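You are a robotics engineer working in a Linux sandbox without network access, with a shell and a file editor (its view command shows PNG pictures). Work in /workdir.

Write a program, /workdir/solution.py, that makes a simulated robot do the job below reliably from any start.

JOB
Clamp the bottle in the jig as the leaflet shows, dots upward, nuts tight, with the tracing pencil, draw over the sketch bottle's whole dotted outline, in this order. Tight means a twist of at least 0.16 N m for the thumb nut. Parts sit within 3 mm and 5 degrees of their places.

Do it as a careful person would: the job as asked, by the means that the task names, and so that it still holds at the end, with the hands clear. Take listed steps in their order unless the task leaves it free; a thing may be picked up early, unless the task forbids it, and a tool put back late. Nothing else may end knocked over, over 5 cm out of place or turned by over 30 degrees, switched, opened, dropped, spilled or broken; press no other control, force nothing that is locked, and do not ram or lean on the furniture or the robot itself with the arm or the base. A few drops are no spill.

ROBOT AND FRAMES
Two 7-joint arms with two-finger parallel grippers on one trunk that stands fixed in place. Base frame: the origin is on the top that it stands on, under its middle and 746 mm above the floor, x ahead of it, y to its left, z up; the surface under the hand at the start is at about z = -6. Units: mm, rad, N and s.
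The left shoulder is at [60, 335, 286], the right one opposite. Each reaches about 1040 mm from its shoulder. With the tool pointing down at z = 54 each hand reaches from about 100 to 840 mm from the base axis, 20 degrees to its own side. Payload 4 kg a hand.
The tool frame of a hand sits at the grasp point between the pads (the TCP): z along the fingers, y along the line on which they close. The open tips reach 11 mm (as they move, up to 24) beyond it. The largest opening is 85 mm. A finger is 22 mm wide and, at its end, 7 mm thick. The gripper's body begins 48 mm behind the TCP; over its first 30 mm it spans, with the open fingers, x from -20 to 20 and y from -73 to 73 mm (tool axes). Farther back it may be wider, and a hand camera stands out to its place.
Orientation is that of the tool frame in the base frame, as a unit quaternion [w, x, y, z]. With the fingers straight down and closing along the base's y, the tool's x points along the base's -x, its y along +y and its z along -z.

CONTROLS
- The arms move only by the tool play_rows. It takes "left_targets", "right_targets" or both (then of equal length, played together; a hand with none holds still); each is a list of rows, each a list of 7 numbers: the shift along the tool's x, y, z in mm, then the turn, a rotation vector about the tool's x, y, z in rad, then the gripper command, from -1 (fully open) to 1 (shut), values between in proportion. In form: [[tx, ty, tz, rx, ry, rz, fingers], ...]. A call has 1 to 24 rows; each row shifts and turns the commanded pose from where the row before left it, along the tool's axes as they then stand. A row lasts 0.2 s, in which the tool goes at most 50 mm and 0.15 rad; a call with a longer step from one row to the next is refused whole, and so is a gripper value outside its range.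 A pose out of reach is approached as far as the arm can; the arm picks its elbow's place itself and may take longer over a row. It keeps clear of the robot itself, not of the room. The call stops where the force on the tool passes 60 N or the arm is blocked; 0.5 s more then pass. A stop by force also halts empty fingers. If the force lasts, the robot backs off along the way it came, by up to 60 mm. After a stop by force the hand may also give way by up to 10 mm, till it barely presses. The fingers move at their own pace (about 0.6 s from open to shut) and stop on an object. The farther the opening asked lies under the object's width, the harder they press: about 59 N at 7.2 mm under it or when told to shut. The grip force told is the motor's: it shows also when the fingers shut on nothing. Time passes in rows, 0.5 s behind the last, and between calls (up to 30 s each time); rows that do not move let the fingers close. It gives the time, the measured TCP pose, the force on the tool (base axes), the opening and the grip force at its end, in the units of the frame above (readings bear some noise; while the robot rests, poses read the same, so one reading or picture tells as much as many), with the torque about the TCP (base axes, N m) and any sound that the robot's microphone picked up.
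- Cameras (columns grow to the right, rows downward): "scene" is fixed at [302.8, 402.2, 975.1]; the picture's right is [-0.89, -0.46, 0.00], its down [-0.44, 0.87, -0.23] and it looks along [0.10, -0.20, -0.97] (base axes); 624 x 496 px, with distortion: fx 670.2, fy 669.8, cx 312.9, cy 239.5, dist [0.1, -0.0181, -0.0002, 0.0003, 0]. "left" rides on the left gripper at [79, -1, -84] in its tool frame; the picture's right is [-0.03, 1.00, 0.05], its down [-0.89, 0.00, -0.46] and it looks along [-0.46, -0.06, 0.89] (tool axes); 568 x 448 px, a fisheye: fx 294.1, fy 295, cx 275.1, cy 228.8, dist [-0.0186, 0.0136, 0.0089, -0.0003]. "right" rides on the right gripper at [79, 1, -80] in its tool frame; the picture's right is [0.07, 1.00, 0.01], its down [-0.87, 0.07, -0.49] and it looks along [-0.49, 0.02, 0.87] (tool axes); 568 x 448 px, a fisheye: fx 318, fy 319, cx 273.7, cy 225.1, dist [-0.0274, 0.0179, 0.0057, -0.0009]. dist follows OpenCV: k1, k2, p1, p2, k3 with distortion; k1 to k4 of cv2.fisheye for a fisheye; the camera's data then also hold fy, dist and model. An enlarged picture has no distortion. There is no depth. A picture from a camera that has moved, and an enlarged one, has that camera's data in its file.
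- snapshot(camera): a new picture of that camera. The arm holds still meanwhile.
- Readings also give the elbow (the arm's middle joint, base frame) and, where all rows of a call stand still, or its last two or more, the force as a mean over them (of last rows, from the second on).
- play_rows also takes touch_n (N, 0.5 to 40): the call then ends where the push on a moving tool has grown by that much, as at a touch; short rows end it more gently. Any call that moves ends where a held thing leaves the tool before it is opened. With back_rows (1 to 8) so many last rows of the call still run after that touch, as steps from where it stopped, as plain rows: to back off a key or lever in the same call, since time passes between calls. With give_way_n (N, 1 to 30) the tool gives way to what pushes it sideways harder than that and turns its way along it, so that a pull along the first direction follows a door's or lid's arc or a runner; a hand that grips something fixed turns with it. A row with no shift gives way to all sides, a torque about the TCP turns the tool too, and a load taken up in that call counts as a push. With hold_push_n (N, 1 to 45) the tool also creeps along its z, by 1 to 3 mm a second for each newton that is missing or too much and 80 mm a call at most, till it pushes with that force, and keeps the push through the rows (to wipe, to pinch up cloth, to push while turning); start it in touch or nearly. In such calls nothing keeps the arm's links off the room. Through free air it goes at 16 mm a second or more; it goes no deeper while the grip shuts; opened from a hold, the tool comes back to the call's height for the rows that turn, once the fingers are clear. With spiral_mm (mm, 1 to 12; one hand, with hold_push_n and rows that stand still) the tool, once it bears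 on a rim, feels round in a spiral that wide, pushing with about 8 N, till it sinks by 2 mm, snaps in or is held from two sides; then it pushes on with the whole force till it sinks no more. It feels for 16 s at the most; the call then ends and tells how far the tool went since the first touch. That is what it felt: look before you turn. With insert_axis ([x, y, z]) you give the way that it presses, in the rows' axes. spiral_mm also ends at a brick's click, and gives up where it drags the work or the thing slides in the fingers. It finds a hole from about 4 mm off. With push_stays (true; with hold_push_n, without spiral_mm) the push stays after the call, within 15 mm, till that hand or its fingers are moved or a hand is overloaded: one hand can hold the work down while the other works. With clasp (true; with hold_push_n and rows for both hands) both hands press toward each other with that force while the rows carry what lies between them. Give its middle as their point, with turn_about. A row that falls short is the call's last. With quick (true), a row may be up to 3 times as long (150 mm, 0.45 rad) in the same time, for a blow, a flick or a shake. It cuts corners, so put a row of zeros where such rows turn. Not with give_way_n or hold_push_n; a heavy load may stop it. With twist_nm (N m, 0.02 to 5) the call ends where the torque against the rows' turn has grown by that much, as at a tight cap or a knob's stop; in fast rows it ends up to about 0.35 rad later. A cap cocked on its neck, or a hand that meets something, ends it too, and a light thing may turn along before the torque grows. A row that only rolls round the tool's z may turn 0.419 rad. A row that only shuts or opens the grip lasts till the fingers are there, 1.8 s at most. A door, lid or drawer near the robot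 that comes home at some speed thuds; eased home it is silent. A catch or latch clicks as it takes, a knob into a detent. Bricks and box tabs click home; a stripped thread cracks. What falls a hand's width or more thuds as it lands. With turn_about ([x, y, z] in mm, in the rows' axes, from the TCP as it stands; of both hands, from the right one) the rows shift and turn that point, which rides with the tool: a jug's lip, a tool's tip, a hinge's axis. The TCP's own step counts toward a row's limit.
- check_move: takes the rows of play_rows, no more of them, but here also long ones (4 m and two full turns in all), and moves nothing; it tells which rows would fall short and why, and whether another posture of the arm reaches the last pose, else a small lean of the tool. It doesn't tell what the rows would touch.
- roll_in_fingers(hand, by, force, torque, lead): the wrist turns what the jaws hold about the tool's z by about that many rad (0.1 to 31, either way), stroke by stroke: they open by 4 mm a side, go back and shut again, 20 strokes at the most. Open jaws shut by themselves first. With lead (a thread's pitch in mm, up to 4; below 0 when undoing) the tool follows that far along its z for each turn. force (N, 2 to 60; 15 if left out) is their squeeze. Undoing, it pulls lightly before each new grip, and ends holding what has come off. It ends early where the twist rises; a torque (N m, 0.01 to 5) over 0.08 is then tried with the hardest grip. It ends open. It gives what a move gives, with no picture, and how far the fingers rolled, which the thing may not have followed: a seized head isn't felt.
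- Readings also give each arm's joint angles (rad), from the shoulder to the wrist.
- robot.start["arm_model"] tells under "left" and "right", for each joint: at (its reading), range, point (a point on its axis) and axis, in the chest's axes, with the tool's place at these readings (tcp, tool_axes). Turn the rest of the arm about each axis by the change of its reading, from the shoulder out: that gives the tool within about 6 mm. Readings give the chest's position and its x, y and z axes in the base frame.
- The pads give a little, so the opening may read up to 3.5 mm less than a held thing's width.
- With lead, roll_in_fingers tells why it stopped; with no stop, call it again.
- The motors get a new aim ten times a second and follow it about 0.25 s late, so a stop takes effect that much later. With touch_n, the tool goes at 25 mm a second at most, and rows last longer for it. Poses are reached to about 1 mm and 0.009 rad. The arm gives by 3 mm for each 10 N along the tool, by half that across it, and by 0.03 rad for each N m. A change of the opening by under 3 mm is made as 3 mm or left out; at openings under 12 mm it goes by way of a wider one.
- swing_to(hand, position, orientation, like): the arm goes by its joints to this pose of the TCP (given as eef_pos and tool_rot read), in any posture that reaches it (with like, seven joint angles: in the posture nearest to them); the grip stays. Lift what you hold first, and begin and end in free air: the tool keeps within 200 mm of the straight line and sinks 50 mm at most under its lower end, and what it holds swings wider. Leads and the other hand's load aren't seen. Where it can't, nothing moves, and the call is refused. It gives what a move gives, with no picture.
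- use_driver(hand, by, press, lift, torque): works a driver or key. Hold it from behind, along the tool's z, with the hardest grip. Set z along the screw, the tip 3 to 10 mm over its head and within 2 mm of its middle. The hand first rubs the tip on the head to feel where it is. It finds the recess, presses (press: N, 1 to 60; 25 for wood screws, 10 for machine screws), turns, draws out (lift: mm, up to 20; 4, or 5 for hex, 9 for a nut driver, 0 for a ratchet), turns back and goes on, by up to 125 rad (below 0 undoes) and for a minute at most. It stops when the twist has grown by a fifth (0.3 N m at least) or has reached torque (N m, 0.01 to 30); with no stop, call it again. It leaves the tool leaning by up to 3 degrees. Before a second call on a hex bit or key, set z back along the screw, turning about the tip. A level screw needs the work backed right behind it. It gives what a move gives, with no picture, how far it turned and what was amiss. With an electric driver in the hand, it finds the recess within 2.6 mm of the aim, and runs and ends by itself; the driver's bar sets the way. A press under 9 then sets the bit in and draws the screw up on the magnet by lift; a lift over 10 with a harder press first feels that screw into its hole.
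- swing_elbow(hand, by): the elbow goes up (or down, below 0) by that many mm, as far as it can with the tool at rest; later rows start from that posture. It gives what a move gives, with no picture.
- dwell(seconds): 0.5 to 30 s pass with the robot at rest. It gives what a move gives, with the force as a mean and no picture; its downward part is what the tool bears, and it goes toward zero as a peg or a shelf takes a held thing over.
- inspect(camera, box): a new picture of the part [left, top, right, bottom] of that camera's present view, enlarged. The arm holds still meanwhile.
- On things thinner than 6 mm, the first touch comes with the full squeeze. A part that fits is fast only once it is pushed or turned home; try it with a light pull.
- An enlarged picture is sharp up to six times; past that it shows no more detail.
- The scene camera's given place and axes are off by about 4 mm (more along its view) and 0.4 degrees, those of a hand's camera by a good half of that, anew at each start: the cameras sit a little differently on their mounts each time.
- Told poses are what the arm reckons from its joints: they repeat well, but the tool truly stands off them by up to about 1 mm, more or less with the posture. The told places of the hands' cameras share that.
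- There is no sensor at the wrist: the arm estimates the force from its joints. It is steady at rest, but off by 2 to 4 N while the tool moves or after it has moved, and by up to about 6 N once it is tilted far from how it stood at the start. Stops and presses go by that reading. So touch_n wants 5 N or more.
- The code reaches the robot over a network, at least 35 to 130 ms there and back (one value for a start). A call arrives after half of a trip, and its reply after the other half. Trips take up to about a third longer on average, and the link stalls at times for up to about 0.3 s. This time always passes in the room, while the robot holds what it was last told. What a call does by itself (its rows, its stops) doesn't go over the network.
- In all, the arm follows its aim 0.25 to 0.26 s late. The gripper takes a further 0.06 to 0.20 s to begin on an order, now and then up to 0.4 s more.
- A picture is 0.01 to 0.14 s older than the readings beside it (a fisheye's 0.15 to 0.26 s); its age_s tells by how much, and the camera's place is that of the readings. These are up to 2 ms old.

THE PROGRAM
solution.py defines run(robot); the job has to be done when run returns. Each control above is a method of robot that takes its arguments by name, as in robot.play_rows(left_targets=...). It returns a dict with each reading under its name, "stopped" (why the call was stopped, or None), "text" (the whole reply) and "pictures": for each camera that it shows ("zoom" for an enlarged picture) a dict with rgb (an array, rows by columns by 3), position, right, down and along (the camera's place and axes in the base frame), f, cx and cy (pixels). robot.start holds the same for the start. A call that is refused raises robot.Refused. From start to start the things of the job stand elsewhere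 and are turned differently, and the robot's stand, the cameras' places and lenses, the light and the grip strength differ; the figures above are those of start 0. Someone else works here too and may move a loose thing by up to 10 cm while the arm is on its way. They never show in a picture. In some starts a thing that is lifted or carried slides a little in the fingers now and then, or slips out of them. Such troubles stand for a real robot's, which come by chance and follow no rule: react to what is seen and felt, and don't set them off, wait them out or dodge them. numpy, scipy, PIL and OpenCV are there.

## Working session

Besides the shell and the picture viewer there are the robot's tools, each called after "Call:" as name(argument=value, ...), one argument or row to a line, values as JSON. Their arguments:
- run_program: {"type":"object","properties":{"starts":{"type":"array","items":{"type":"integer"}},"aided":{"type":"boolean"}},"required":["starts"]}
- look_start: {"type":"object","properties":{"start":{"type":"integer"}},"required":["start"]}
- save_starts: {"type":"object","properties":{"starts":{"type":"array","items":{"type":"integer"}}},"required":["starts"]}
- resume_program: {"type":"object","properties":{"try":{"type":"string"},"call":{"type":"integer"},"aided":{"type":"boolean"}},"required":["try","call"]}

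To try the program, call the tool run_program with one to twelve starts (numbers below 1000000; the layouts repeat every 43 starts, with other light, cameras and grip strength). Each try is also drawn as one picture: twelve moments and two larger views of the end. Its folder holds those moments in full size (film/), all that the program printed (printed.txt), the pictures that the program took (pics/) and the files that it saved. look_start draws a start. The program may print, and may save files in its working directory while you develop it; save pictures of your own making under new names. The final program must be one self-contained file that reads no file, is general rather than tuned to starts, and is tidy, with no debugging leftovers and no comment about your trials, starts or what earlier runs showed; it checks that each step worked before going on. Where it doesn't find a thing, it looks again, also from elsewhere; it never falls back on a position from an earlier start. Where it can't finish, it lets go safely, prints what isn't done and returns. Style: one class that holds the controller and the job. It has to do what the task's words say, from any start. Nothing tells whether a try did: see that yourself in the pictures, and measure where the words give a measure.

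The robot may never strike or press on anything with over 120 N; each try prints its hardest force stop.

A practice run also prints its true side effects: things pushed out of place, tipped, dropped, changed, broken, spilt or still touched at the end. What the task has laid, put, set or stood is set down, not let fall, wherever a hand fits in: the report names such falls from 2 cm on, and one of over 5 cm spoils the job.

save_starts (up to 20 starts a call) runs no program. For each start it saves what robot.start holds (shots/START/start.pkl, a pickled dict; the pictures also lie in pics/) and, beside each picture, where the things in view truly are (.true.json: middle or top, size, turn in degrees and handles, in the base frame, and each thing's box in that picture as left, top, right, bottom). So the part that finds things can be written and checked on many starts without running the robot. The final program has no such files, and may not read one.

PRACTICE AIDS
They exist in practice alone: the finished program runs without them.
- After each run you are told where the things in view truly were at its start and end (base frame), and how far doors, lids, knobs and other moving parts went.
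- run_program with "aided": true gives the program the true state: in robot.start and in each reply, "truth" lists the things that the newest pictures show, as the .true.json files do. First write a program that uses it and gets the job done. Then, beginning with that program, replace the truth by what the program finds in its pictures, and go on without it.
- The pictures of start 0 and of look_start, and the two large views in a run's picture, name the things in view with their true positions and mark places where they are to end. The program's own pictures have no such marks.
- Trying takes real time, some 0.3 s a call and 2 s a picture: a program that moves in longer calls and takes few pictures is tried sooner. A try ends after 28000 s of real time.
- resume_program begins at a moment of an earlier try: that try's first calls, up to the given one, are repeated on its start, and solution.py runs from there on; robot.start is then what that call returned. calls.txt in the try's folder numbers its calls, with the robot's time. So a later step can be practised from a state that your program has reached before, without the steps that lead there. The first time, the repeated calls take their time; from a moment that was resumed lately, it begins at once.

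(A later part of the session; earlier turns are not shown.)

```bash
cd /workdir && cat src/c_fit.py src/d0_spot.py
```

```text
# ---------------------------------------------------------------- fitting shapes to pictures

def hidden(points, eye, bodies):
    """Which points the bodies, as (solids, pose) pairs, screen from the eye."""
    screened = np.zeros(len(points), bool)
    for solids, pose in bodies:
        back = inverse(pose)
        local, local_eye = carried(back, points), carried(back, eye)
        for faces in solids:
            start = local @ faces[:, :3].T + faces[:, 3] + 0.15
            slope = (local_eye - local) @ faces[:, :3].T + 1e-9
            cut = -start / slope
            screened |= np.where(slope < 0, cut, 0).max(1).clip(0) < np.where(slope > 0, cut, 1).min(1)
    return screened


def outline(shape, eye):
    """Points and tangents of a shape's edges and of its silhouette from an eye in its own frame."""
    creases = shape["creases"]
    creases = creases[((eye - creases[:, :1]) * creases[:, 2:]).sum(-1).prod(1) < 0]
    points, tangents = [shape["edges"][:, :3], creases[:, 0]], [shape["edges"][:, 3:], creases[:, 1]]
    for frame, height, radius, slope in shape["rounds"]:
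        e = carried(inverse(frame), eye)
        cosine = (radius + slope * (e[2] - height)) / (np.hypot(e[0], e[1]) + 1e-9)
        ok = np.abs(cosine) < 0.98
        for side in (-1, 1):
            angle = np.arctan2(e[1], e[0]) + side * np.arccos(cosine[ok])
            out = np.outer(np.cos(angle), X) + np.outer(np.sin(angle), Y)
            points.append(carried(frame, out * radius[ok, None] + np.outer(height[ok], Z)))
            tangents.append(unit(out * slope[ok, None] + Z) @ frame[:3, :3].T)
    return np.vstack(points), np.vstack(tangents)


def edge_profiles(shape, pose, views, frame, reach, others, steps=15):
    """Contrast across the visible edges of a shape, sampled to reach mm on either side of them.

    Gives, for each edge point, the contrasts, the spacing of the samples in mm, and how far the edge
    moves for each part of a twist in frame.
    """
    found = [(np.zeros((0, 2 * steps + 1)), np.zeros(0), np.zeros((0, 6)))]
    for view in views:
        eye = view["pose"][:3, 3]
        points, tangents = outline(shape, carried(inverse(pose), eye))
        points, tangents = carried(pose, points), tangents @ pose[:3, :3].T
        across = np.cross(tangents, unit(points - eye))
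        ok = in_picture(view, project(view, points), 5) & (norm(across) > 0.2)
        ok[ok] = ~hidden(points[ok], eye, [(shape["solids"], pose), *view["screens"], *others])
        if not ok.any():
            continue
        points, tangents, across = points[ok], tangents[ok], unit(across[ok])
        pixels = project(view, points)
        along = unit(project(view, points + 0.1 * tangents) - pixels)
        per_mm = (project(view, points + 0.1 * across) - pixels) * 10
        per_mm -= along * (per_mm * along).sum(1, keepdims=True)
        scale = np.median(norm(per_mm))
        spacing = max(reach / steps, 0.3 / scale)
        blur = max(1.0, 0.8 * spacing * scale)
        line = pixels[:, None] + per_mm[:, None] * (np.arange(-steps, steps + 1) * spacing)[:, None]
        image = tones(view, blur)
        over, beside = blur * unit(per_mm)[:, None], 1.5 * blur * along[:, None]
        ahead = [sample(image, line + over + k * beside) for k in (-1, 0, 1)]
        behind = [sample(image, line - over + k * beside) for k in (-1, 0, 1)]
        contrast = norm(sum(ahead) - sum(behind)) / 3
        askew = norm(ahead[2] + behind[2] - ahead[0] - behind[0]) / 3
        lever = np.cross(points - frame[:3, 3], across)
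        found.append(((contrast - askew).clip(0), np.full(len(points), spacing),
                      np.hstack([across @ frame[:3, :3], lever @ frame[:3, :3]])))
    return [np.concatenate(part) for part in zip(*found)]


def search_pose(shape, pose, views, frame, spans, others=()):
    """The pose with the strongest edges among all twists in frame that stay within spans."""
    spans = np.asarray(spans, float)
    reach = norm(spans[:3]) + 0.5 * norm(spans[3:]) * shape["radius"]
    contrast, spacing, motion = edge_profiles(shape, pose, views, frame, reach, others, steps=24)
    if len(contrast) < 12:
        return pose
    some = slice(None, None, 1 + len(contrast) // 350)
    merit = np.pad(contrast / (contrast + 0.06), ((0, 0), (1, 1)))[some]
    counts = (25, 25, 25, 11, 11, 11) if np.count_nonzero(spans[:3]) < 3 else (17, 17, 17, 5, 5, 5)
    ranges = [np.linspace(-s, s, n) if s else [0.0] for s, n in zip(spans, counts)]
    twists = np.stack(np.meshgrid(*ranges), -1).reshape(-1, 6)
    cells = (twists @ (motion / spacing[:, None])[some].T + 25.5).astype(int).clip(0, 50)
    return nudged(pose, frame, twists[merit[np.arange(len(merit)), cells].sum(1).argmax()])


def nearest_edges(contrast, spacing):
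    """For each profile the offset in mm of its best peak near the middle, and that peak's contrast."""
    steps = contrast.shape[1] // 2
    left, middle, right = contrast[:, :-2], contrast[:, 1:-1], contrast[:, 2:]
    offsets = np.arange(1 - steps, steps)
    merit = np.where((middle >= left) & (middle > right), middle / (middle + 0.08), 0)
    best = np.arange(len(contrast)), (merit * np.exp(-2 * (offsets / steps) ** 2)).argmax(1)
    bend = np.minimum(left[best] + right[best] - 2 * middle[best], -1e-9)
    fraction = (0.5 * (left[best] - right[best]) / bend).clip(-0.5, 0.5)
    return (offsets[best[1]] + fraction) * spacing, np.where(merit[best] > 0, middle[best], 0)


def refine_pose(shape, pose, views, frame, slack, others=(), reaches=(2.0, 1.2, 1.0)):
    """Least-squares fit to the nearest edges; slack is how much each part of a twist in frame may give.

    Gives the pose and its support: the share of the visible edges that the pictures show, taken
    along the frame's x or y, whichever is less.
    """
    stiffness = 1 / np.maximum(slack, 1e-7) ** 2
    total, support = np.zeros(6), 0.0
    for reach in reaches:
        contrast, spacing, motion = edge_profiles(shape, pose, views, frame, reach, others)
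        if len(contrast) < 12:
            return pose, 0.0
        offset, strength = nearest_edges(contrast, spacing)
        noise = np.maximum(3 * spacing, shape["vague"])
        twist = np.zeros(6)
        for width in (3, 2, 1, 1):
            miss = (offset - motion @ twist) / (width * noise)
            weight = strength ** 2 / (strength ** 2 + 0.04 ** 2) / (1 + miss ** 2) ** 2 / (2 * noise) ** 2
            normal = (motion.T * weight) @ motion + np.diag(stiffness)
            twist = np.linalg.solve(normal, motion.T @ (weight * offset) - stiffness * total)
        pose, total = nudged(pose, frame, twist), total + twist
        met = (np.abs(offset - motion @ twist) < 1.7 * noise) & (strength > 0.035)
        support = min(np.average(met, weights=motion[:, axis] ** 2 + 1e-6) for axis in (0, 1))
    return pose, float(support)


def fit_near(name, pose, view, others, span, tilt=0.0):
    """Fits a thing at rest within span mm of a pose; gives the pose and its support.

    One picture tells little about how far away a small round thing is, so that keeps its height.
    """
    shape, standing = SHAPES[name], abs(pose[2, 2]) > 0.999 and name in ROUND
    depth, spin = (0, 0) if standing else (min(2, shape["radius"] / 20), 4 / shape["radius"])
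    frame, reaches = level(pose @ shift(*middle_of(shape))), (2.0, 1.2, 1.0)
    if np.abs(pose[2, :3]).max() < 0.999:
        tilt, reaches = 0.15, (5.0, 4.0, 3.0, *reaches)
    seen = search_pose(shape, pose, [view], frame, [span, span, 0, 0, 0, spin], others)
    frame = seen @ inverse(pose) @ frame
    seen = search_pose(shape, seen, [view], frame, [2, 2, 1.5 * depth, 0, 0, spin / 6], others)
    return refine_pose(shape, seen, [view], frame, [3, 3, depth + 40 * tilt, tilt, tilt, spin], others, reaches)


# ---------------------------------------------------------------- spotting things on the table
# Pictures are laid onto level planes at several heights. A pattern is a set of points, each of which
# counts one channel of the plane at its height; it is slid over a square of the table.

def in_sight(view, points):
    """Which points lie in a view, unscreened by the robot, and their pixels."""
    pixels = project(view, points)
    return in_picture(view, pixels) & (sample(view["clear"], pixels) > 0), pixels


def clear_pixels(view, spheres):
    """The part of a picture in which neither the spheres nor the camera's own hand show."""
    eye, clear = view["pose"][:3, 3], cv2.erode((view["rgb"].max(-1) > 0).astype(np.uint8), np.ones((5, 5)))
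    corners = unit(grid(*[(-1, 0, 1)] * 3))
    for sphere in spheres[unit(spheres[:, :3] - eye) @ view["pose"][:3, 2] > 0.1 + spheres[:, 3] / norm(spheres[:, :3] - eye)]:
        cv2.fillConvexPoly(clear, cv2.convexHull(project(view, sphere[:3] + sphere[3] * corners).astype(np.int32)), 0)
    return clear


def slide(patterns, channels, middle, reach, step, count):
    """The best few places of the patterns within reach of a middle, as scores and poses.

    A pattern is a pose, its points there and their channels' numbers; channels gives these for a plane's points.
    """
    size = 2 * int(reach / step) + 1
    border = int(max(np.abs(points[:, :2]).max() for _, points, _ in patterns) / step) + 2
    line = step * np.arange(-border - size // 2, border + size // 2 + 1)
    plane = np.stack(np.meshgrid(line, line, 0, indexing="ij"), -1)[:, :, 0] + middle
    layer = lru_cache(maxsize=None)(lambda height: channels(plane + height * step * Z))
    best, winner = np.full((size, size), -np.inf, np.float32), np.zeros((size, size), int)
    for index, (_, points, numbers) in enumerate(patterns):
        cells = (points / step).round().astype(int) + [border, border, 0]
        score = np.zeros((size, size), np.float32)
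        for (x, y, height), number in zip(cells.tolist(), numbers):
            score += layer(height)[number, x:x + size, y:y + size]
        score /= len(cells)
        winner[score > best] = index
        best = np.maximum(best, score)
    peaks = np.argwhere(best == ndimage.maximum_filter(best, 13))
    peaks = peaks[np.argsort(-best[tuple(peaks.T)])[:count]]
    return [(float(best[x, y]), shift(*plane[x + border, y + border]) @ patterns[winner[x, y]][0]) for x, y in peaks]


def leaflet_patterns():
    """Points on a leaflet of each size and turn: dark ones on its drawings and before its foot, and blank ones."""
    columns, gaps = np.array([-0.36, -0.123, 0.114, 0.351]), (-0.48, -0.243, -0.005, 0.233, 0.475)
    across = [u + offset for u in columns for offset in (-0.05, 0, 0.05)]
    dark = [(u, s) for u in across for s in (0.63, 0.17 if u < 0 else 0.235, -0.035)]
    dark += [(side * u, s) for side in (-1, 1) for u in (0.54, 0.58) for s in (0.01, 0.05, 0.1)]
    blank = [(u, s) for u in gaps for s in (0.2, 0.35, 0.66, 0.78)] + [(u, s) for u in columns for s in (0.52, 0.8)]
    blank += [(u, 0.04) for u in np.linspace(-0.45, 0.45, 8)]
    points = np.array([(u, 0.32 * s, 0.632 * s) if s > 0 else (u, s, 0) for u, s in dark + blank])
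    return [(turn(yaw * Z), carried(turn(yaw * Z), width * points), [0] * len(dark) + [1] * len(blank))
            for width in (400, 423, 446) for yaw in np.arange(120) * np.pi / 60]


def spot_leaflet(views, table):
    """The score and pose of what looks most like the leaflet in the views."""
    def channels(points):
        total, weight = 0, 1e-6
        for view in views:
            seen, pixels = in_sight(view, points)
            blue = sample(tones(view, 2.0), pixels)[..., 2]
            darkness = ((ndimage.maximum_filter(blue * seen, 11) - blue) / 0.4).clip(0, 1)
            total, weight = total + seen * (2 * darkness - 1), weight + seen
        return np.float32([total / weight, -total / weight])

    return slide(leaflet_patterns(), channels, (150, 0, table), 750, 8.0, 1)[0]


def edge_channels(view, points):
    """How clear an edge a view shows at the points of a plane, in each of eight directions."""
    seen, pixels = in_sight(view, points)
    image = sample(tones(view, 0.5 * np.median(norm(np.diff(pixels[::8], axis=1)))), pixels)
    dx, dy = [cv2.Sobel(image, -1, *order, scale=0.25) for order in ((0, 1), (1, 0))]
    xx, xy, yy = [cv2.transform(a * b, np.ones((1, 3))) for a, b in ((dx, dx), (dx, dy), (dy, dy))]
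    across = [np.sqrt(np.abs(s * s * xx - 2 * s * c * xy + c * c * yy)) for c, s in circle(0 * Z, 1, 16)[:8, :2].tolist()]
    contrast = (np.array(across) - np.roll(across, 4, 0)).clip(0) * cv2.erode(seen.astype(np.uint8), None)
    clarity = contrast ** 2 / (contrast ** 2 + 0.07 ** 2)
    return np.array([0.4 * part + 0.6 * cv2.dilate(part, None) - 0.7 * cv2.blur(part, (15, 15)) for part in clarity])


def edge_patterns(shape, stance, alike, eye, step):
    """The edges that a shape in a stance shows to an eye, at each turn about the upright."""
    patterns = []
    turns = int(2 * np.pi / alike * norm(carried(stance, shape["skin"])[:, :2]).max() / (2.5 * step)) + 1
    for yaw in np.arange(turns) * 2 * np.pi / alike / turns:
        pose = turn(yaw * Z) @ stance
        points, tangents = outline(shape, carried(inverse(pose), eye))
        some = np.linspace(0, len(points) - 1, 140).astype(int)
        points, tangents = carried(pose, points[some]), tangents[some] @ pose[:3, :3].T
        rays = (eye - points) / (eye - points)[:, 2:]
        flat = tangents - rays * tangents[:, 2:]
        shown = ~hidden(points, eye, [(shape["solids"], pose)]) & (norm(flat) > 0.3)
        numbers = (np.arctan2(flat[:, 1], flat[:, 0]) * 8 / np.pi).round().astype(int) % 8
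        points += rays * ((points[:, 2:] / (6 * step)).round() * 6 * step - points[:, 2:])
        patterns.append((pose, points[shown], numbers[shown]))
    return patterns


def has_tint(name, pose, view):
    """Whether a view shows a thing's colour where it would be at a pose."""
    def colour(points):
        seen, pixels = in_sight(view, points[None])
        seen &= ~hidden(points, view["pose"][:3, 3], view["screens"])
        return np.log(np.median(sample(view["rgb"], pixels)[seen | ~seen.any()], 0) + 5.0)

    around = np.vstack([circle(pose[:3, 3], SHAPES[name]["radius"] + more, 40)[:, :3] for more in (20, 70, 120)])
    own = colour(carried(pose, core(name)))
    tint, (low, high) = np.append(-np.diff(own), own.max() - colour(around).max()), np.transpose(TINTS[name])
    return ((tint > low) & (tint < high)).all()


def spot(name, upset, view, middle, reach):
    """Poses, the likeliest first, at which a view shows something like a thing within reach of a middle."""
    shape, eye = SHAPES[name], view["pose"][:3, 3]
    step = 3.0 if shape["radius"] > 80 else 2.2 if upset == 2 and name not in NUTS else 1.5
    tiles = int(reach / (0.25 * (eye[2] - middle[2]))) + 1
    found = []
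    for centre in middle + grid(*[reach * ((2 * np.arange(tiles) + 1) / tiles - 1)] * 2, [0]):
        if in_sight(view, centre + reach / tiles * grid(*[np.linspace(-1, 1, 5)] * 2, [0])[None])[0].any():
            for stance, alike in stances(name, upset):
                patterns = edge_patterns(shape, stance, alike, eye - centre, step)
                found += slide(patterns, partial(edge_channels, view), centre, reach / tiles + step, step, 4)
    found.sort(key=lambda option: -option[0])
    return (pose for score, pose in found if score > 0.3 and has_tint(name, pose, view))
```

```bash
cd /workdir && cat src/e_arm.py src/f_robot.py
```

```text
# ---------------------------------------------------------------- the arms' reach and clearance

def arm_description(start, hand):
    """Lengths, limits and senses of an arm, from the model that the robot gives."""
    model = start["arm_model"][hand]
    chest = shift(*start["chest position"])
    chest[:3, :3] = np.transpose(start["chest axes"])
    points = carried(chest, model["point"])
    tool = shift(*start[hand + "_eef_pos"])
    tool[:3, :3] = Rotation.from_quat(np.roll(start[hand + "_tool_rot"], -1)).as_matrix()
    arm = dict(shoulder=np.append(points[0, :2], points[1, 2]), upper=norm(points[3] - points[1]),
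               fore=norm(points[5] - points[3]), hand=norm(tool[:3, 3] - points[5]),
               limits=np.array(model["range"])[:, 1], roll_zero=0.0,
               roll_sense=np.sign(chest[:3, :3] @ model["axis"][6] @ tool[:3, 2]),
               mount=inverse(tool) @ told_camera_pose(start["pictures"][hand]))
    hinge = tool[:3, :3].T @ np.cross(points[5] - points[3], tool[:3, 2])
    arm["roll_zero"] = model["at"][6] + arm["roll_sense"] * np.arctan2(hinge[1], hinge[0])
    return arm


def posture(arm, tool):
    """How the arm stands, elbow up, at a tool pose: its elbow, wrist, last joint and reach to spare in mm."""
    wrist = tool[:3, 3] - arm["hand"] * tool[:3, 2]
    line = wrist - arm["shoulder"]
    upper, fore, span = arm["upper"], arm["fore"], norm(line)
    folded = np.sqrt(upper ** 2 + fore ** 2 + 2 * upper * fore * np.cos(arm["limits"][3]))
    foot = np.clip((upper ** 2 - fore ** 2 + span ** 2) / (2 * span), -upper, upper)
    upward = unit(Z - line * line[2] / span ** 2)
    elbow = arm["shoulder"] + foot * line / span + np.sqrt(upper ** 2 - foot ** 2) * upward
    forearm = unit(wrist - elbow)
    hinge = tool[:3, :3].T @ np.cross(forearm, tool[:3, 2])
    if hinge @ tool[:3, :3].T @ np.cross(upward, line) < 0:
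        hinge = -hinge
    bend = np.arccos(np.clip(forearm @ tool[:3, 2], -1, 1))
    return dict(shoulder=arm["shoulder"], elbow=elbow, wrist=wrist,
                roll=wrapped(arm["roll_zero"] - arm["roll_sense"] * np.arctan2(hinge[1], hinge[0])),
                spare=min(span - folded, upper + fore - span, 300 * (arm["limits"][5] - bend)))


def beads(a, b, radius, spacing=25.0):
    """Spheres (x, y, z, radius) in a row from a to b."""
    centres = np.linspace(a, b, int(norm(np.subtract(b, a)) / spacing) + 2)
    return np.column_stack([centres, np.full(len(centres), radius)])


def trunk_spheres(arms):
    """The robot's own stand: its foot, bracket and mast, and the shoulders on their columns."""
    foot = [beads(p, p + 60 * Z, 15) for p in circle(0 * Z, 42, 16)[:, :3]]
    columns = [beads(arm["shoulder"] * [1, 1, 0], arm["shoulder"], 52) for arm in arms]
    return np.vstack([*foot, *columns, *[(*arm["shoulder"], 78) for arm in arms],
                      beads((30, 0, 100), (-100, 0, 100), 25), beads((30, 0, 125), (-210, 0, 800), 22)])


HAND_SPHERES = np.vstack([beads((0, -42, -55), (0, 42, -55), 34, 35), beads((0, -10, -8), (0, 10, -8), 21, 35),
                          beads((45, 0, -155), (72, 0, -102), 46, 35)])


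def arm_spheres(arm, tool, elbow):
    """Spheres that hold an arm and its hand."""
    joints = np.array([arm["shoulder"], elbow, *carried(tool, [(0, 0, -arm["hand"]), (0, 0, -90)])])
    links = joints[:-1] + np.arange(0, 1, 0.1)[:, None, None] * np.diff(joints, axis=0)
    return np.block([[links.reshape(-1, 3), np.tile([[60], [56], [54]], (10, 1))],
                     [carried(tool, HAND_SPHERES[:, :3]), HAND_SPHERES[:, 3:]]])


def finger_spheres(tool, opening):
    """Spheres that hold what a hand's camera sees of its own hand."""
    spheres = np.vstack([beads((0, side * (opening / 2 + 5), tip_reach(opening) - 10), (0, side * (opening / 2 + 14), -45), 14, 8)
                         for side in (-1, 1)] + [beads((0, -58, -64), (0, 58, -64), 24, 10)])
    return np.column_stack([carried(tool, spheres[:, :3]), spheres[:, 3]])


def swept(arm, tools):
    """Spheres that hold the arm at all of the tool poses."""
    return np.vstack([arm_spheres(arm, tool, posture(arm, tool)["elbow"]) for tool in tools])


def spheres_gap(some, others):
    return (cdist(some[:, :3], others[:, :3]) - some[:, 3:] - others[:, 3]).min()


def solid_clearance(solids, pose, spheres):
    """The least distance in mm between convex solids and spheres."""
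    if not len(spheres):
        return np.inf
    faces = np.vstack(solids)
    outside = carried(inverse(pose), spheres[:, :3]) @ faces[:, :3].T + faces[:, 3]
    firsts = np.cumsum([0] + [len(solid) for solid in solids[:-1]])
    return (np.maximum.reduceat(outside, firsts, axis=1).min(1) - spheres[:, 3]).min()


def clearance(arm, tool, opening, spheres):
    """The least distance in mm from the hand and the forearm to the spheres, up to 80."""
    stand = posture(arm, tool)
    centres, radii = spheres[:, :3], spheres[:, 3]

    def from_link(a, b):
        share = ((centres - a) @ (b - a) / norm(b - a) ** 2).clip(0, 1)
        return norm(centres - a - np.outer(share, b - a)) - radii

    near = spheres[from_link(stand["wrist"], tool[:3, 3]) < 180]
    links = [from_link(stand["elbow"], end).min() for end in (stand["wrist"], 0.6 * arm["shoulder"] + 0.4 * stand["elbow"])]
    return min(80.0, min(links) - 48, solid_clearance(hand_solids(round(opening)), tool, near))


def spin_and_lean(tool):
    """A tool's turn split into its yaw and the rotation vector that leans it from straight down."""
    axis = np.cross(-Z, tool[:3, 2])
    lean = unit(axis) * np.arctan2(norm(axis), -tool[2, 2])
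    return yaw_of(turn(-lean) @ tool), lean


def sweep(arm, start, goal, roll):
    """Poses, a row apart, that swing the wrist round the shoulder and keep the last joint (now at roll) in range."""
    def coordinates(tool):
        x, y, z = posture(arm, tool)["wrist"] - arm["shoulder"]
        spin, lean = spin_and_lean(tool)
        return np.array([np.arctan2(y, x), np.hypot(x, y), z, spin, *lean])

    def pose_at(c):
        wrist = arm["shoulder"] + [c[1] * np.cos(c[0]), c[1] * np.sin(c[0]), c[2]]
        return shift(*wrist) @ turn(c[4:]) @ pointing_down(0, 0, -arm["hand"], c[3])

    first = coordinates(start)
    change = coordinates(goal) - first
    needed = change[0] - arm["roll_sense"] * (posture(arm, goal)["roll"] - roll)
    change[3] = needed + wrapped(change[3] - needed)
    coarse = [pose_at(first + change * t) for t in np.linspace(0, 1, 9)]
    count = int(8 * (np.array([gap(a, b) for a, b in zip(coarse, coarse[1:])]) / [42, 0.135]).max()) + 1
    return [pose_at(first + change * t) for t in np.arange(1, count + 1) / count]


def within_reach(arm, tool, spare=15.0):
    """The tool pose, drawn in toward the shoulder if it lies too far out."""
    line = posture(arm, tool)["wrist"] - arm["shoulder"]
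    radius = np.sqrt(max((arm["upper"] + arm["fore"] - spare) ** 2 - line[2] ** 2, 0))
    return shift(*unit(line[:2]) * min(0, radius - norm(line[:2]))) @ tool


def at_radius(arm, tool, radius):
    """The tool pose with its wrist at that distance from the shoulder's axis."""
    line = (posture(arm, tool)["wrist"] - arm["shoulder"])[:2]
    return shift(*unit(line) * (radius - norm(line))) @ tool


def at_height(pose, z):
    return shift(z=z - pose[2, 3]) @ pose


def drawn_back(tool):
    return shift(z=20) @ tool @ shift(z=-70)


def straight(start, goal, step, turn_step=0.14):
    """Poses, one row apart, on the straight way from start to goal."""
    distance, angle = gap(start, goal)
    count = int(max(distance / step, angle / turn_step)) + 1
    change = inverse(start) @ goal
    return [start @ shift(*(change[:3, 3] * t)) @ turn(rotation_vector(change) * t) for t in np.arange(1, count + 1) / count]


def ways(arm, start, goal, roll, low):
    """Ways up to a height of low or more, round the shoulder and down to a goal: the plain ones, then roundabout ones."""
    def raised(pose, height):
        return within_reach(arm, at_height(pose, max(height, pose[2, 3])))

    def upright(pose):
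        return shift(*posture(arm, pose)["wrist"]) @ pointing_down(0, 0, -arm["hand"], spin_and_lean(pose)[0])

    def through(stops):
        rolls = [roll] + [posture(arm, pose)["roll"] for pose in stops[1:]]
        across = [pose for a, b, at in zip(stops, stops[1:], rolls) for pose in sweep(arm, a, b, at)]
        return straight(start, stops[0], 45) + across + straight(stops[-1], goal, 40)

    for height in (low, low + 70, low + 165):
        yield through([raised(start, height), raised(goal, height)])
    for radius, height in ((480, low), (330, low + 70), (260, low + 165), TUCKED):
        first, last = raised(start, low + 70), raised(goal, low + 70)
        yield through([first, *[at_radius(arm, raised(upright(pose), height), radius) for pose in (first, last)], last])
    chance = np.random.default_rng(0)
    while True:
        first, last = [raised(pose, low + chance.uniform(-100, 200)) for pose in (start, goal)]
        detours = []
        for pose in (first, last):
            pose = nudged(raised(pose, low + chance.uniform(0, 200)), shift(*arm["shoulder"]), [0] * 5 + [chance.normal(0, 0.3)])
            detours.append(within_reach(arm, at_radius(arm, pose @ turn(chance.normal(0, 0.6) * Z), chance.uniform(230, 600))))
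        yield through([first, *[pose for pose in detours if chance.random() < 0.6], last])


class Trouble(Exception):
    """A step didn't work."""


class SketchingJob:
    """The controller of both arms, and the job that it does with them."""

    def __init__(self, robot):
        self.robot = robot
        self.reading = robot.start
        self.arms = {hand: arm_description(robot.start, hand) for hand in HANDS}
        self.mounts = {hand: self.arms[hand]["mount"] for hand in HANDS}
        self.grips = dict.fromkeys(HANDS, -1.0)
        self.aims = {hand: self.tool(hand) for hand in HANDS}
        self.trunk = trunk_spheres(self.arms.values())
        self.table = -6.0
        self.poses = {}
        self.held = {}
        self.fitted = []
        self.lost = {}
        self.calibration = dict.fromkeys(HANDS, 0.0)
        self.busy = self.last_goal = None
        self.spoilt = []

    # ------------------------------------------------------------ readings and moves

    def tool(self, hand):
        pose = shift(*self.reading[hand + "_eef_pos"])
        pose[:3, :3] = Rotation.from_quat(np.roll(self.reading[hand + "_tool_rot"], -1)).as_matrix()
        return pose

    def opening(self, hand):
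        return self.reading[hand + "_opening"]

    def force(self, hand):
        return np.array(self.reading[hand + "_wrist_force"])

    def rest(self, seconds=0.5):
        self.reading = self.robot.dwell(seconds=seconds)

    def rows(self, hand, poses):
        """Rows that lead from the hand's aim through the poses, in the tenths of a mm that the robot takes, and their end."""
        rows, end = [], self.aims[hand]
        for pose in poses:
            step = inverse(end) @ pose
            rows.append([*step[:3, 3].round(1).tolist(), *rotation_vector(step).round(4).tolist(), self.grips[hand]])
            end = end @ shift(*rows[-1][:3]) @ turn(rows[-1][3:6])
        return rows, end

    def play(self, hand, rows, **options):
        self.reading = self.robot.play_rows(**{hand + "_targets": rows}, **options)
        return self.reading["stopped"]

    def follow(self, hand, poses, pressing=False, **options):
        """Plays poses that lie one row apart; gives the reason for a stop, or None.

        Rows count from the arm's last aim, which isn't told. It is reckoned here, and drawn toward the measured
        pose unless the tool is pressing on something.
        """
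        for first in range(0, len(poses), 24):
            rows, end = self.rows(hand, poses[first:first + 24])
            stopped = self.play(hand, rows, **options)
            distance, angle = gap(self.tool(hand), end)
            if stopped or distance > 12 or angle > 0.08:
                self.aims[hand] = self.tool(hand)
                return stopped or "the arm fell short"
            self.aims[hand] = shift(*(0 if pressing else 0.35) * (self.tool(hand) - end)[:3, 3]) @ end
        return None

    def move(self, hand, goal, step=30.0, turn_step=0.14, **options):
        return self.follow(hand, straight(self.aims[hand], goal, step, turn_step), **options)

    def holder(self, name):
        return next((hand for hand in self.held if self.held[hand][0] == name), None)

    def joints(self, hand):
        return self.reading[hand + "_joint angles"]

    def set_fingers(self, hand, opening):
        self.grips[hand] = float(np.clip(1 - 2 * opening / 85, -1, 1))
        self.play(hand, [[0.0] * 6 + [self.grips[hand]]])

    # ------------------------------------------------------------ pictures

    def view(self, camera, picture):
        """A picture with its camera's pose and the parts of the hand that screen it."""
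        view = dict(picture, camera=camera, pose=told_camera_pose(picture), screens=[])
        if camera in HANDS:
            view["tool"] = view["pose"] @ inverse(self.arms[camera]["mount"])
            view["pose"] = view["tool"] @ self.mounts[camera]
            view["screens"] = [(hand_solids(round(self.opening(camera)))[:7], view["tool"])]
        return view

    def lens(self, camera):
        """The camera's whole field as it stands now, without a new picture."""
        view = self.view(camera, self.robot.start["pictures"][camera])
        if camera in HANDS:
            view["pose"] = self.tool(camera) @ self.mounts[camera]
        return view

    def snapshot(self, camera):
        """A new view of the camera's whole field, with the part of it that the robot leaves clear."""
        view = self.view(camera, self.robot.snapshot(camera=camera)["pictures"][camera])
        arms = [finger_spheres(self.tool(hand), self.opening(hand)) if hand == camera else self.other_arm(other(hand))
                for hand in HANDS]
        return dict(view, clear=clear_pixels(view, np.vstack([self.trunk, *arms])), tones={})

    def enlarge(self, camera, points, margin=8.0):
        """An enlarged view of the points with margin mm around them, or None if they are out of sight."""
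        lens, points = self.lens(camera), np.atleast_2d(points)
        pixels = project(lens, points)
        pad = max(margin * lens["f"] / norm(points - lens["pose"][:3, 3]).mean(), 10)
        low = np.maximum(pixels.min(0) - pad, 0)
        high = np.minimum(pixels.max(0) + pad, lens["rgb"].shape[1::-1])
        if (high - low).min() < 16:
            return None
        return self.view(camera, self.robot.inspect(camera=camera, box=[int(b) for b in (*low, *high)])["pictures"]["zoom"])

    def calibrate(self, hand):
        """Finds how the hand's camera really sits, from where it sees the open pads, unless that is well known."""
        if self.calibration[hand] > 0.85 or self.opening(hand) < 84:
            return
        pads = pads_shape()
        halves = [pads["skin"][side * pads["skin"][:, 1] > 0] for side in (-1, 1)]
        views = [dict(self.enlarge(hand, carried(self.tool(hand), half), 11), screens=[]) for half in halves]
        tool = views[0]["tool"]
        frame = tool @ shift(10, 0, -8) @ turn(np.pi / 2 * Y)
        fits = []
        for along in (-12, -6, 0, 6, 12):
            seen = search_pose(pads, tool @ shift(z=along), views, frame, [4, 8, 9, 0, 0, 0])
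            seen = search_pose(pads, seen, views, frame, [2, 2, 2, 0, 0, 0])
            fits.append(refine_pose(pads, seen, views, frame, [5, 5, 5, 0.005, 0.001, 0.005], reaches=(1.2, 0.8, 0.6)))
        seen, support = max(fits, key=lambda fit: fit[1])
        self.note("calibrate", hand, support)
        if support > self.calibration[hand]:
            self.calibration[hand], self.mounts[hand] = support, inverse(seen) @ tool @ self.mounts[hand]
```

```bash
cd /workdir && cat dev/build.sh && cat src/a_geometry.py src/b_shapes.py
```

```text
#!/bin/sh
# build.sh [experiment.py]: library + experiment, or the plain program
cd /workdir
if [ -n "$1" ]; then cat $(ls src/*.py | grep -v z_run) dev/exp_head.py "$1" > solution.py; else cat src/*.py > solution.py; fi
python3 -m py_compile solution.py && rm -rf __pycache__
"""Builds the sketching jig, clamps the bottle in it and traces the bottle's dotted outline.

Lengths are in mm and angles in rad. A pose is a 4 x 4 matrix in the base frame.
"""
import itertools
from contextlib import contextmanager, suppress
from functools import lru_cache, partial

import cv2
import numpy as np
from scipy import ndimage
from scipy.optimize import least_squares
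from scipy.sparse.csgraph import connected_components
from scipy.spatial import ConvexHull, cKDTree
from scipy.spatial.distance import cdist
from scipy.spatial.transform import Rotation

HANDS = ("left", "right")
X, Y, Z = np.eye(3)


def other(hand):
    return HANDS[hand == "left"]


# ---------------------------------------------------------------- poses and cameras

def shift(x=0.0, y=0.0, z=0.0):
    pose = np.eye(4)
    pose[:3, 3] = x, y, z
    return pose


def turn(vector):
    pose = np.eye(4)
    pose[:3, :3] = Rotation.from_rotvec(vector).as_matrix()
    return pose


def flat_pose(x, y, z, yaw):
    return shift(x, y, z) @ turn(yaw * Z)


def pointing_down(x, y, z, yaw):
    """A tool pose with the fingers down and the camera's side toward yaw."""
    return flat_pose(x, y, z, yaw) @ turn(np.pi * X)


def wrapped(angle):
    return (angle + np.pi) % (2 * np.pi) - np.pi


def inverse(pose):
    return np.linalg.inv(pose)


def carried(pose, points):
    return np.asarray(points, float) @ pose[:3, :3].T + pose[:3, 3]


def yaw_of(pose):
    return np.arctan2(pose[1, 0], pose[0, 0])


def level(pose):
    """The frame at a pose's place that has its yaw and no tilt."""
    return flat_pose(*pose[:3, 3], yaw_of(pose))


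def grid(*lines):
    return np.array(list(itertools.product(*lines)), float)


def rotation_vector(pose):
    return Rotation.from_matrix(pose[:3, :3]).as_rotvec()


def gap(a, b):
    """Distance and angle between two poses."""
    return norm(a[:3, 3] - b[:3, 3]), norm(rotation_vector(inverse(a) @ b))


def norm(v):
    return np.linalg.norm(v, axis=-1)


def unit(v):
    return v / (norm(v)[..., None] + 1e-12)


def nudged(pose, frame, twist):
    """The pose after a shift and a turn given in the axes, and about the origin, of frame."""
    return frame @ shift(*twist[:3]) @ turn(twist[3:]) @ inverse(frame) @ pose


def told_camera_pose(picture):
    pose = shift(*picture["position"])
    axes = np.column_stack([picture["right"], picture["down"], picture["along"]])
    pose[:3, :3] = Rotation.from_matrix(axes).as_matrix()
    return pose


def project(view, points):
    """Pixels of base-frame points in a view (a picture that carries its camera's pose)."""
    p = (points - view["pose"][:3, 3]) @ view["pose"][:3, :3]
    k = view.get("dist")
    if view.get("model") == "fisheye":
        r = norm(p[..., :2]) + 1e-9
        t = np.minimum(np.arctan2(r, p[..., 2]), 1.6)
        t2 = t * t
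        xy = p[..., :2] * (t * (1 + t2 * (k[0] + t2 * (k[1] + t2 * (k[2] + t2 * k[3])))) / r)[..., None]
    else:
        xy = np.clip(p[..., :2] / np.maximum(p[..., 2:], 1e-3), -20, 20)
        if k is not None:
            r2 = np.minimum((xy * xy).sum(-1, keepdims=True), 1.5)
            xy = xy * (1 + r2 * (k[0] + r2 * (k[1] + r2 * k[4])))
    return xy * [view["f"], view.get("fy", view["f"])] + [view["cx"], view["cy"]]


def in_picture(view, pixels, margin=2):
    height, width = view["rgb"].shape[:2]
    return ((pixels > margin) & (pixels < [width - 1 - margin, height - 1 - margin])).all(-1)


def sight_lines(view, pixels):
    """Unit rays through pixels of an undistorted view."""
    xy = (np.asarray(pixels, float) - [view["cx"], view["cy"]]) / view["f"]
    return unit(np.concatenate([xy, np.ones_like(xy[..., :1])], -1)) @ view["pose"][:3, :3].T


def sample(image, pixels):
    pixels = pixels.astype(np.float32)
    return cv2.remap(image, pixels[..., 0], pixels[..., 1], cv2.INTER_LINEAR, borderMode=cv2.BORDER_REPLICATE)


def tones(view, blur):
    """The smoothed logarithm of a view's colours, in which contrast doesn't depend on the light."""
    blur = round(float(2 ** (round(2 * np.log2(max(blur, 0.7))) / 2)), 2)
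    store = view.setdefault("tones", {})
    if blur not in store:
        store[blur] = np.log(cv2.GaussianBlur(view["rgb"].astype(np.float32), (0, 0), blur) + 30)
    return store[blur]


# ---------------------------------------------------------------- shapes of the kit and of the hand
# A shape has sampled edges, round surfaces whose silhouette depends on the eye, and convex solids.
# Its frame lies under its middle, with x along its length.

JIG, BELLY_CHOCK, NECK_CHOCK, BAR = "jig base", "belly chock", "neck chock", "clamp bar"
BOTTLE, REST, PENCIL, PENCIL_BLOCK = "sketch bottle", "bottle rest", "tracing pencil", "pencil block"
NUTS, LEAFLET = ("first thumb nut", "second thumb nut"), "leaflet"
NUT_SIDES = dict(zip(NUTS, (1, -1)))
KIT = (JIG, BOTTLE, PENCIL, BAR, NECK_CHOCK, BELLY_CHOCK, *NUTS)
ROUND = (*NUTS, PENCIL, PENCIL_BLOCK)
HOLDERS = {BOTTLE: REST, PENCIL: PENCIL_BLOCK}
# The ranges of log(red / green), log(green / blue) and log(brightness / the table's brightness).
TINTS = {
    JIG: [(-0.2, 0.25), (-0.2, 0.3), (-1.4, -0.05)],
    BOTTLE: [(-0.15, 0.27), (-0.15, 0.3), (-0.05, 1.2)],
    PENCIL: [(-3.0, -0.25), (-0.5, 0.6), (-1.4, 0.5)],
    BAR: [(0.6, 2.5), (-0.7, 1.2), (-0.45, 1.0)],
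    NECK_CHOCK: [(0.15, 0.72), (0.0, 0.8), (-1.5, -0.15)],
    BELLY_CHOCK: [(0.08, 0.52), (0.17, 0.8), (-0.45, 0.8)],
    PENCIL_BLOCK: [(-0.1, 0.65), (0.1, 1.2), (-0.7, 0.8)],
    **dict.fromkeys(NUTS, [(0.0, 0.62), (0.45, 3.0), (-0.7, 0.9)]),
}

HOLE_OFFSET = 37.0
PLATE_END, PLATE_SIDE, PLATE_TOP, PEG_TOP, STUD_TOP = 115.0, 60.0, 20.0, 42.2, 100.2
PEG_X, STUD_X, STOP_X = 44.0, -65.0, 83.5
NUT_HEIGHT, BLOCK_HEIGHT, PENCIL_IN_BLOCK, BOTTLE_IN_REST = 14.0, 46.0, 12.0, 38.5
BOTTLE_IN_JIG, BAR_IN_JIG, NUT_IN_JIG, THREAD_TOP = 60.5, 60.5, 84.3, 90.5
LEAD, TIGHT, PENCIL_PIVOT = 1.0, 0.16, 58.0
TUCKED, HANDY = (170.0, 450.0), (380.0, 0.0)
# The bottle's frame lies on its axis, with x toward its bottom and z toward the dots.
BOTTLE_NECK = [(-82.7, 0), (-82.7, 14.1), (-80.7, 14.8), (-76, 14.4), (-50, 14.9)]
BOTTLE_BODY = [(-50, 14.9), (-47, 17.7), (-42.5, 19.1), (-5, 23.9), (10, 26.2), (20, 26.2), (32, 25.9), (58, 25.9),
               (68, 26.2), (74, 25.9), (78.5, 24.5), (81.5, 19), (82, 14), (82, 0)]
# Spots in the jig's frame on which a hand may press, and the farthest points that the pencil's tip goes to.
BOTTLE_SPOTS = [(75, 0, 86.3), (-28, 0, 81.5)]
PLATE_SPOTS = [(x, y, PLATE_TOP) for x in (92, -18, -96) for y in (-45, 45)]
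DRAWING_BOUNDS = [(0, 0, 85), (63, 0, 85), (42, -22, 76), (42, 22, 76), (20, 0, 115)]
PAD_LENGTH, PAD_WIDTH, PAD_THICKNESS = 37.5, 22.0, 7.0
HAND_CORNERS = [(x, side * y, z) for x, y, z in ((102, 17, -76), (20, 70, -66), (-20, 70, -66)) for side in (-1, 1)]


def hull(points):
    return np.unique(ConvexHull(np.asarray(points, float)).equations.round(5), axis=0)


def segment(a, b, spacing=1.5):
    a, b = np.asarray(a, float), np.asarray(b, float)
    count = int(np.clip(norm(b - a) / spacing, 2, 60))
    inset = min(1.5 / norm(b - a), 0.3)
    points = a + np.outer(np.linspace(inset, 1 - inset, count), b - a)
    return np.hstack([points, np.tile(unit(b - a), (count, 1))])


def circle(centre, radius, count):
    angles = np.linspace(0, 2 * np.pi, count, endpoint=False)
    out = np.outer(np.cos(angles), X) + np.outer(np.sin(angles), Y)
    return np.hstack([centre + radius * out, np.cross(Z, out)])


def prism(profile, near, far, pieces=None, spacing=1.5):
    """A polygon in x and z, drawn out along y; pieces are its convex parts."""
    edges = []
    for (x0, z0), (x1, z1) in zip(profile, profile[1:] + profile[:1]):
        edges += [segment((x0, y, z0), (x1, y, z1), spacing) for y in (near, far)]
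        edges.append(segment((x0, near, z0), (x0, far, z0), spacing))
    solids = [hull([(x, y, z) for x, z in piece for y in (near, far)]) for piece in pieces or [profile]]
    return dict(edges=edges, solids=solids)


def block(x0, x1, y0, y1, z0, z1, spacing=1.5):
    return prism([(x0, z0), (x1, z0), (x1, z1), (x0, z1)], y0, y1, spacing=spacing)


def lathe(frame, profile, spacing=1.5):
    """A round body along the z of frame; profile lists heights and radii, from bottom to top."""
    heights, radii = np.transpose(profile)
    at = np.arange(heights[0] + spacing / 2, heights[-1], spacing)
    slope = (np.interp(at + 0.1, heights, radii) - np.interp(at - 0.1, heights, radii)) / 0.2
    creases = []
    for below, (height, radius), above in zip(profile, profile[1:], profile[2:]):
        ring = circle(height * Z, radius, max(12, int(2 * np.pi * radius / spacing)))
        out = np.cross(ring[:, 3:], Z)
        normals = [(height - below[0]) * out - (radius - below[1]) * Z, (above[0] - height) * out - (above[1] - radius) * Z]
        creases.append(np.stack([carried(frame, ring[:, :3]), *[v @ frame[:3, :3].T for v in (ring[:, 3:], *normals)]], 1))
    skin = np.vstack([circle(h * Z, r, 12)[:, :3] for h, r in profile])
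    return dict(rounds=[(frame, at, np.interp(at, heights, radii), slope)], creases=creases,
                solids=[hull(carried(frame, skin))], skin=[carried(frame, skin)])


def rims(*circles):
    return dict(edges=[circle(*c) for c in circles])


def assemble(*pieces, radius=50.0, vague=0.25):
    """One shape of several pieces; vague is how closely, in mm, real edges follow it."""
    def joined(key):
        return [item for piece in pieces for item in piece.get(key, [])]

    edges = np.vstack([np.zeros((0, 6)), *joined("edges")])
    return dict(edges=edges, creases=np.vstack([np.zeros((0, 4, 3)), *joined("creases")]), rounds=joined("rounds"),
                solids=joined("solids"), skin=np.vstack([edges[::3, :3], *joined("skin")]), radius=radius, vague=vague)


def notched_block(width, height, mouth, depth, bore, notch_up):
    """A chock or the clamp bar: a block with a V notch and a hole at each end."""
    floor, level = mouth - depth, height - depth
    half = [(46, 0), (46, height), (mouth, height), (floor, level)]
    profile = half + [(-x, z) for x, z in reversed(half)]
    pieces = [[(-46, 0), (46, 0), (46, level), (-46, level)], half + [(floor, 0)],
              [(-x, z) for x, z in half + [(floor, 0)]]]
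    if not notch_up:
        profile, *pieces = [[(x, height - z) for x, z in p] for p in (profile, *pieces)]
    holes = rims(*[((x, 0, z), bore / 2, 30) for x in (-HOLE_OFFSET, HOLE_OFFSET) for z in (0, height)])
    pinches = [(axis, size, (x, 0, height / 2)) for axis, size in ((Y, width), (Z, height)) for x in (-35, 35)]
    return dict(assemble(prism(profile, -width / 2, width / 2, pieces), holes), pinches=pinches)


def pin_pair(x, top, radius):
    """The pegs or the studs, as pieces."""
    profile = [(PLATE_TOP, radius), (top - 2, radius), (top, 0.68 * radius), (top, 0)]
    return [lathe(shift(x, y), profile, (top - PLATE_TOP) / 30) for y in (-HOLE_OFFSET, HOLE_OFFSET)] + [
        rims(*[((x, y, z), r, 20) for y in (-HOLE_OFFSET, HOLE_OFFSET) for z, r in profile[::2]])]


def jig_shape():
    return assemble(block(-PLATE_END, PLATE_END, -PLATE_SIDE, PLATE_SIDE, 4, PLATE_TOP - 0.8, 4),
                    block(STOP_X, 95.5, -20, 20, PLATE_TOP, 55.7),
                    *pin_pair(PEG_X, PEG_TOP, 4), *pin_pair(STUD_X, STUD_TOP, 3), radius=130.0)


def tip_reach(opening):
    """How far the finger tips reach beyond the TCP."""
    return np.sqrt(57.15 ** 2 - (opening / 2 - 5.2) ** 2) - 32.7


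def tip_corners(opening):
    side = opening / 2 + PAD_THICKNESS
    return grid((-PAD_WIDTH / 2, PAD_WIDTH / 2), (-side, side), [tip_reach(opening)])


@lru_cache(maxsize=None)
def hand_solids(opening):
    """Convex parts of the hand in the tool frame: pads, fingers, links and palm, then what lies behind the lens."""
    tip, pad = tip_reach(opening), opening / 2

    def part(x0, x1, section):
        return hull([(x, y, z) for x in (x0, x1) for y, z in section])

    def pair(half, section):
        return [part(-half, half, [(side * y, z) for y, z in section]) for side in (-1, 1)]

    def box(y0, y1, z0, z1):
        return list(itertools.product((y0, y1), (z0, z1)))

    return (pair(PAD_WIDTH / 2, box(pad, pad + PAD_THICKNESS, tip - PAD_LENGTH, tip))
            + pair(8, box(pad + PAD_THICKNESS, pad + 14.5, tip - 42, tip - 6))
            + pair(20, [(pad + 1, tip - 40), (pad + 8, tip - 37.5), (pad + 30, tip - 45), (pad + 34, tip - 53),
                        (70, tip - 92), (68, tip - 106), (35, -100), (6, -82)])
            + [part(-20, 20, [(-22, -48), (22, -48), (-43, -80), (43, -80)]),
               part(-38, 38, box(-43, 43, -160, -78)), part(-62, 0, box(-21, 21, -128, -86)),
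               part(40, 102, box(-17, 17, -125, -76)), part(0, 82, box(-46, 46, -180, -136)),
               part(-44, 44, box(-44, 44, -350, -160))])


@lru_cache(maxsize=None)
def pressing_poses():
    """Tool poses, with costs, in which the lowest part of the shut fingers' tips lies at the origin."""
    poses = []
    for lean, toward, spin in itertools.product((0, 0.4, 0.75, 1.05), np.arange(12) * np.pi / 6, np.arange(4) * np.pi / 2):
        tool = turn(toward * Z) @ turn(lean * Y) @ pointing_down(0, 0, 0, spin)
        corners = carried(tool, tip_corners(0))
        if lean or not spin:
            poses.append((12 * lean ** 2, shift(*-corners[corners[:, 2] < corners[:, 2].min() + 1].mean(0)) @ tool))
    return poses


def pads_shape(front=10.0, tip=9.0, length=35.0, inner=44.8, outer=49.95):
    """The light strips on the open pads that the hand's camera looks at."""
    edges = []
    for y0, y1 in ((inner, outer), (-inner, -outer)):
        edges += [segment((front, y, tip - length), (front, y, tip - 6), 1.0) for y in (y0, y1)]
        edges += [segment((front, y0, z), (front, y1, z), 0.4) for z in (tip - length, tip)]
    return assemble(dict(edges=edges), vague=0.15)


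def pencil_shape(low=34.5, high=73.0, end=110.5, sleeve=8.4, body=3.8, cone=16.0):
    """Its frame lies at its tip, with z along it."""
    return assemble(lathe(np.eye(4), [(0, 0), (0, 0.5), (cone, body), (low, body)], 1.0),
                    lathe(np.eye(4), [(low, body), (low, sleeve), (high, sleeve), (high, body)], 1.0),
                    lathe(np.eye(4), [(high, body), (end, body), (113, 0)], 1.0), radius=60.0, vague=0.4)


def pencil_block_shape():
    """The hole in the block, and the room that the block takes however it is turned."""
    room = [circle(z * Z, radius, 40)[:, :3] for z, radius in ((0, 35), (BLOCK_HEIGHT, 35), (BLOCK_HEIGHT, 20))]
    core = hull(np.vstack(room[:2]) * [0.7, 0.7, 1])
    return assemble(rims((BLOCK_HEIGHT * Z, 4.9, 60)), dict(skin=room, solids=[core]), radius=35.0)


def rest_shape():
    """The bottle's rest, in the frame of the bottle that lies in it."""
    return assemble(block(-84, 66, -36, 36, -BOTTLE_IN_REST, -33), block(-76, -58, -36, 36, -33, -5),
                    block(36, 60, -36, 36, -33, -12))


def leaflet_shape():
    """The most room that the leaflet and its prop take; the frame lies at the middle of its foot, y pointing back."""
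    slices = [segment((x, 0, 0), (x, 145, 290), 5) for x in np.linspace(-232, 232, 20)]
    slices += [segment((x, 145, 290), (x, 215, 0), 5) for x in (-232, 0, 232)]
    return assemble(dict(edges=[*slices, segment((-232, 145, 290), (232, 145, 290), 5)]))


def gripped(shape, width, tips, spins=2, offsets=(0,), rolls=(0,)):
    """A shape with the ways to take it: its width between the pads, and the height of the finger tips on it.

    A grip is a cost, which is least for a plain one, a tool pose in the shape's frame and a width.
    """
    grips = []
    for lean, roll, along, spin in itertools.product((0, 0.15, -0.15, 0.3, -0.3, 0.45, -0.45), rolls, offsets, range(spins)):
        pose = (turn(roll * X) @ flat_pose(along, 0, tips + 0.4 * PAD_WIDTH * abs(lean), 2 * np.pi * spin / spins)
                @ turn(lean * Y) @ pointing_down(0, 0, tip_reach(width), 0))
        grips.append((40 * np.hypot(lean, roll) + 0.25 * abs(along - offsets[0]), pose, width))
    return dict(shape, width=width, grips=sorted(grips, key=lambda grip: grip[0]))


def nut_shape():
    return assemble(lathe(np.eye(4), [(4, 11.8), (NUT_HEIGHT, 11.8)]), lathe(np.eye(4), [(0, 7), (4, 7)]),
                    rims((NUT_HEIGHT * Z, 11.6, 70), (4 * Z, 11.7, 50), (NUT_HEIGHT * Z, 3.8, 40), (0 * Z, 6.9, 40), (0 * Z, 3.8, 30)),
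                    radius=12.0)


def pinched_round(shape, height):
    return dict(shape, pinches=[(axis, shape["width"], height * Z) for axis in circle(0 * Z, 1, 12)[:6, :3]])


SHAPES = {
    JIG: jig_shape(),
    BELLY_CHOCK: gripped(notched_block(24, 30, 26.8, 21.7, 8.7, True), 24, 4, offsets=(0, -16, 16)),
    NECK_CHOCK: gripped(notched_block(22, 40, 21.5, 18, 6.8, True), 22, 13, offsets=(0, -16, 16)),
    BAR: gripped(notched_block(22, 24, 21.5, 17, 7.0, False), 22, 15, offsets=(0, -16, 16)),
    BOTTLE: gripped(assemble(*[lathe(turn(np.pi / 2 * Y), part) for part in (BOTTLE_NECK, BOTTLE_BODY)],
                             radius=85.0, vague=0.4), 52, -15, offsets=(12, 0), rolls=(0, -0.2, 0.2, -0.4, 0.4)),
    PENCIL: pinched_round(gripped(pencil_shape(), 17, 44, spins=16), PENCIL_PIVOT),
    **dict.fromkeys(NUTS, pinched_round(gripped(nut_shape(), 24, 3.5, spins=16), 9)),
    PENCIL_BLOCK: pencil_block_shape(),
    REST: rest_shape(),
    LEAFLET: leaflet_shape(),
}


def middle_of(shape):
    return (shape["skin"].min(0) + shape["skin"].max(0)) / 2


def depth_in(shape, points):
    """How deep points in a shape's frame lie in its solids."""
    return np.max([-(points @ faces[:, :3].T + faces[:, 3]).max(1) for faces in shape["solids"]], 0)


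@lru_cache(maxsize=None)
def core(name):
    """Points well inside a thing."""
    skin = SHAPES[name]["skin"]
    points = np.random.default_rng(0).uniform(skin.min(0), skin.max(0), (600, 3))
    return points[depth_in(SHAPES[name], points) > 2.5][:40]


def resting(name, rotation):
    """The pose in which a thing, turned by a rotation vector, rests on the origin."""
    pose = turn(rotation) @ shift(*-middle_of(SHAPES[name]))
    return shift(z=-carried(pose, SHAPES[name]["skin"])[:, 2].min()) @ pose


def stances(name, upset):
    """Poses of a thing over the origin, each with how many turns about the upright look alike.

    Upset 0 is how the thing is laid out, 1 how it may lie flat after a fall, and 2 how it may lean on something.
    """
    is_round = name in ROUND
    alike = 99 if is_round else 1 if name in (JIG, BOTTLE) else 2
    if upset == 0 or name in (JIG, PENCIL_BLOCK):
        return [(shift(z={BOTTLE: BOTTLE_IN_REST, PENCIL: PENCIL_IN_BLOCK}.get(name, 0)), alike)]
    if upset == 1:
        turns = [(0 * X, alike), (np.pi / 2 * Y, 1), (np.pi * X, alike), (np.pi / 2 * X, 1)]
        turns, heights = {BOTTLE: turns[:1], PENCIL: turns[1:2]}.get(name, turns[:3] if is_round else turns), (0, PLATE_TOP)
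    else:
        pitches = np.arange(1, 12) * np.pi / 12 if is_round else np.arange(-3 if name == BOTTLE else 0, 5) * 0.25
        rolls = [0] if is_round or name == BOTTLE else np.arange(16) * np.pi / 8
        turns, heights = [(rotation_vector(turn(a * Y) @ turn(b * X)), 1) for a in pitches for b in rolls], (0, PLATE_TOP, 45)
    return [(shift(z=height) @ resting(name, rotation), count) for rotation, count in turns for height in heights]


def turning_grips(name, pose):
    """Grips on a thing at any pose, leaning so far that the hand can turn it onto another face."""
    floor, grips = carried(pose, SHAPES[name]["skin"])[:, 2].min() + 2.5, []
    for (axis, width, point), side in itertools.product(SHAPES[name].get("pinches", []), (-1, 1)):
        closing, over = side * pose[:3, :3] @ axis, shift(*carried(pose, point))
        if abs(closing[2]) < (0.2 if name == PENCIL else 0.75):
            down = unit(closing * closing[2] - Z)
            over[:3, :3] = np.column_stack([np.cross(closing, down), closing, down])
            for lean in (0, 0.3, -0.3, 0.6, -0.6, 0.8, -0.8, 0.97, -0.97):
                tool = over @ turn(lean * Y) @ shift(z=9 - tip_reach(width))
                lift = max(0, floor - carried(tool, tip_corners(width))[:, 2].min())
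                grips.append((8 + 10 * abs(closing[2]) + 6 * abs(abs(lean) - 0.8), inverse(pose) @ shift(z=lift) @ tool, width))
    return grips
```

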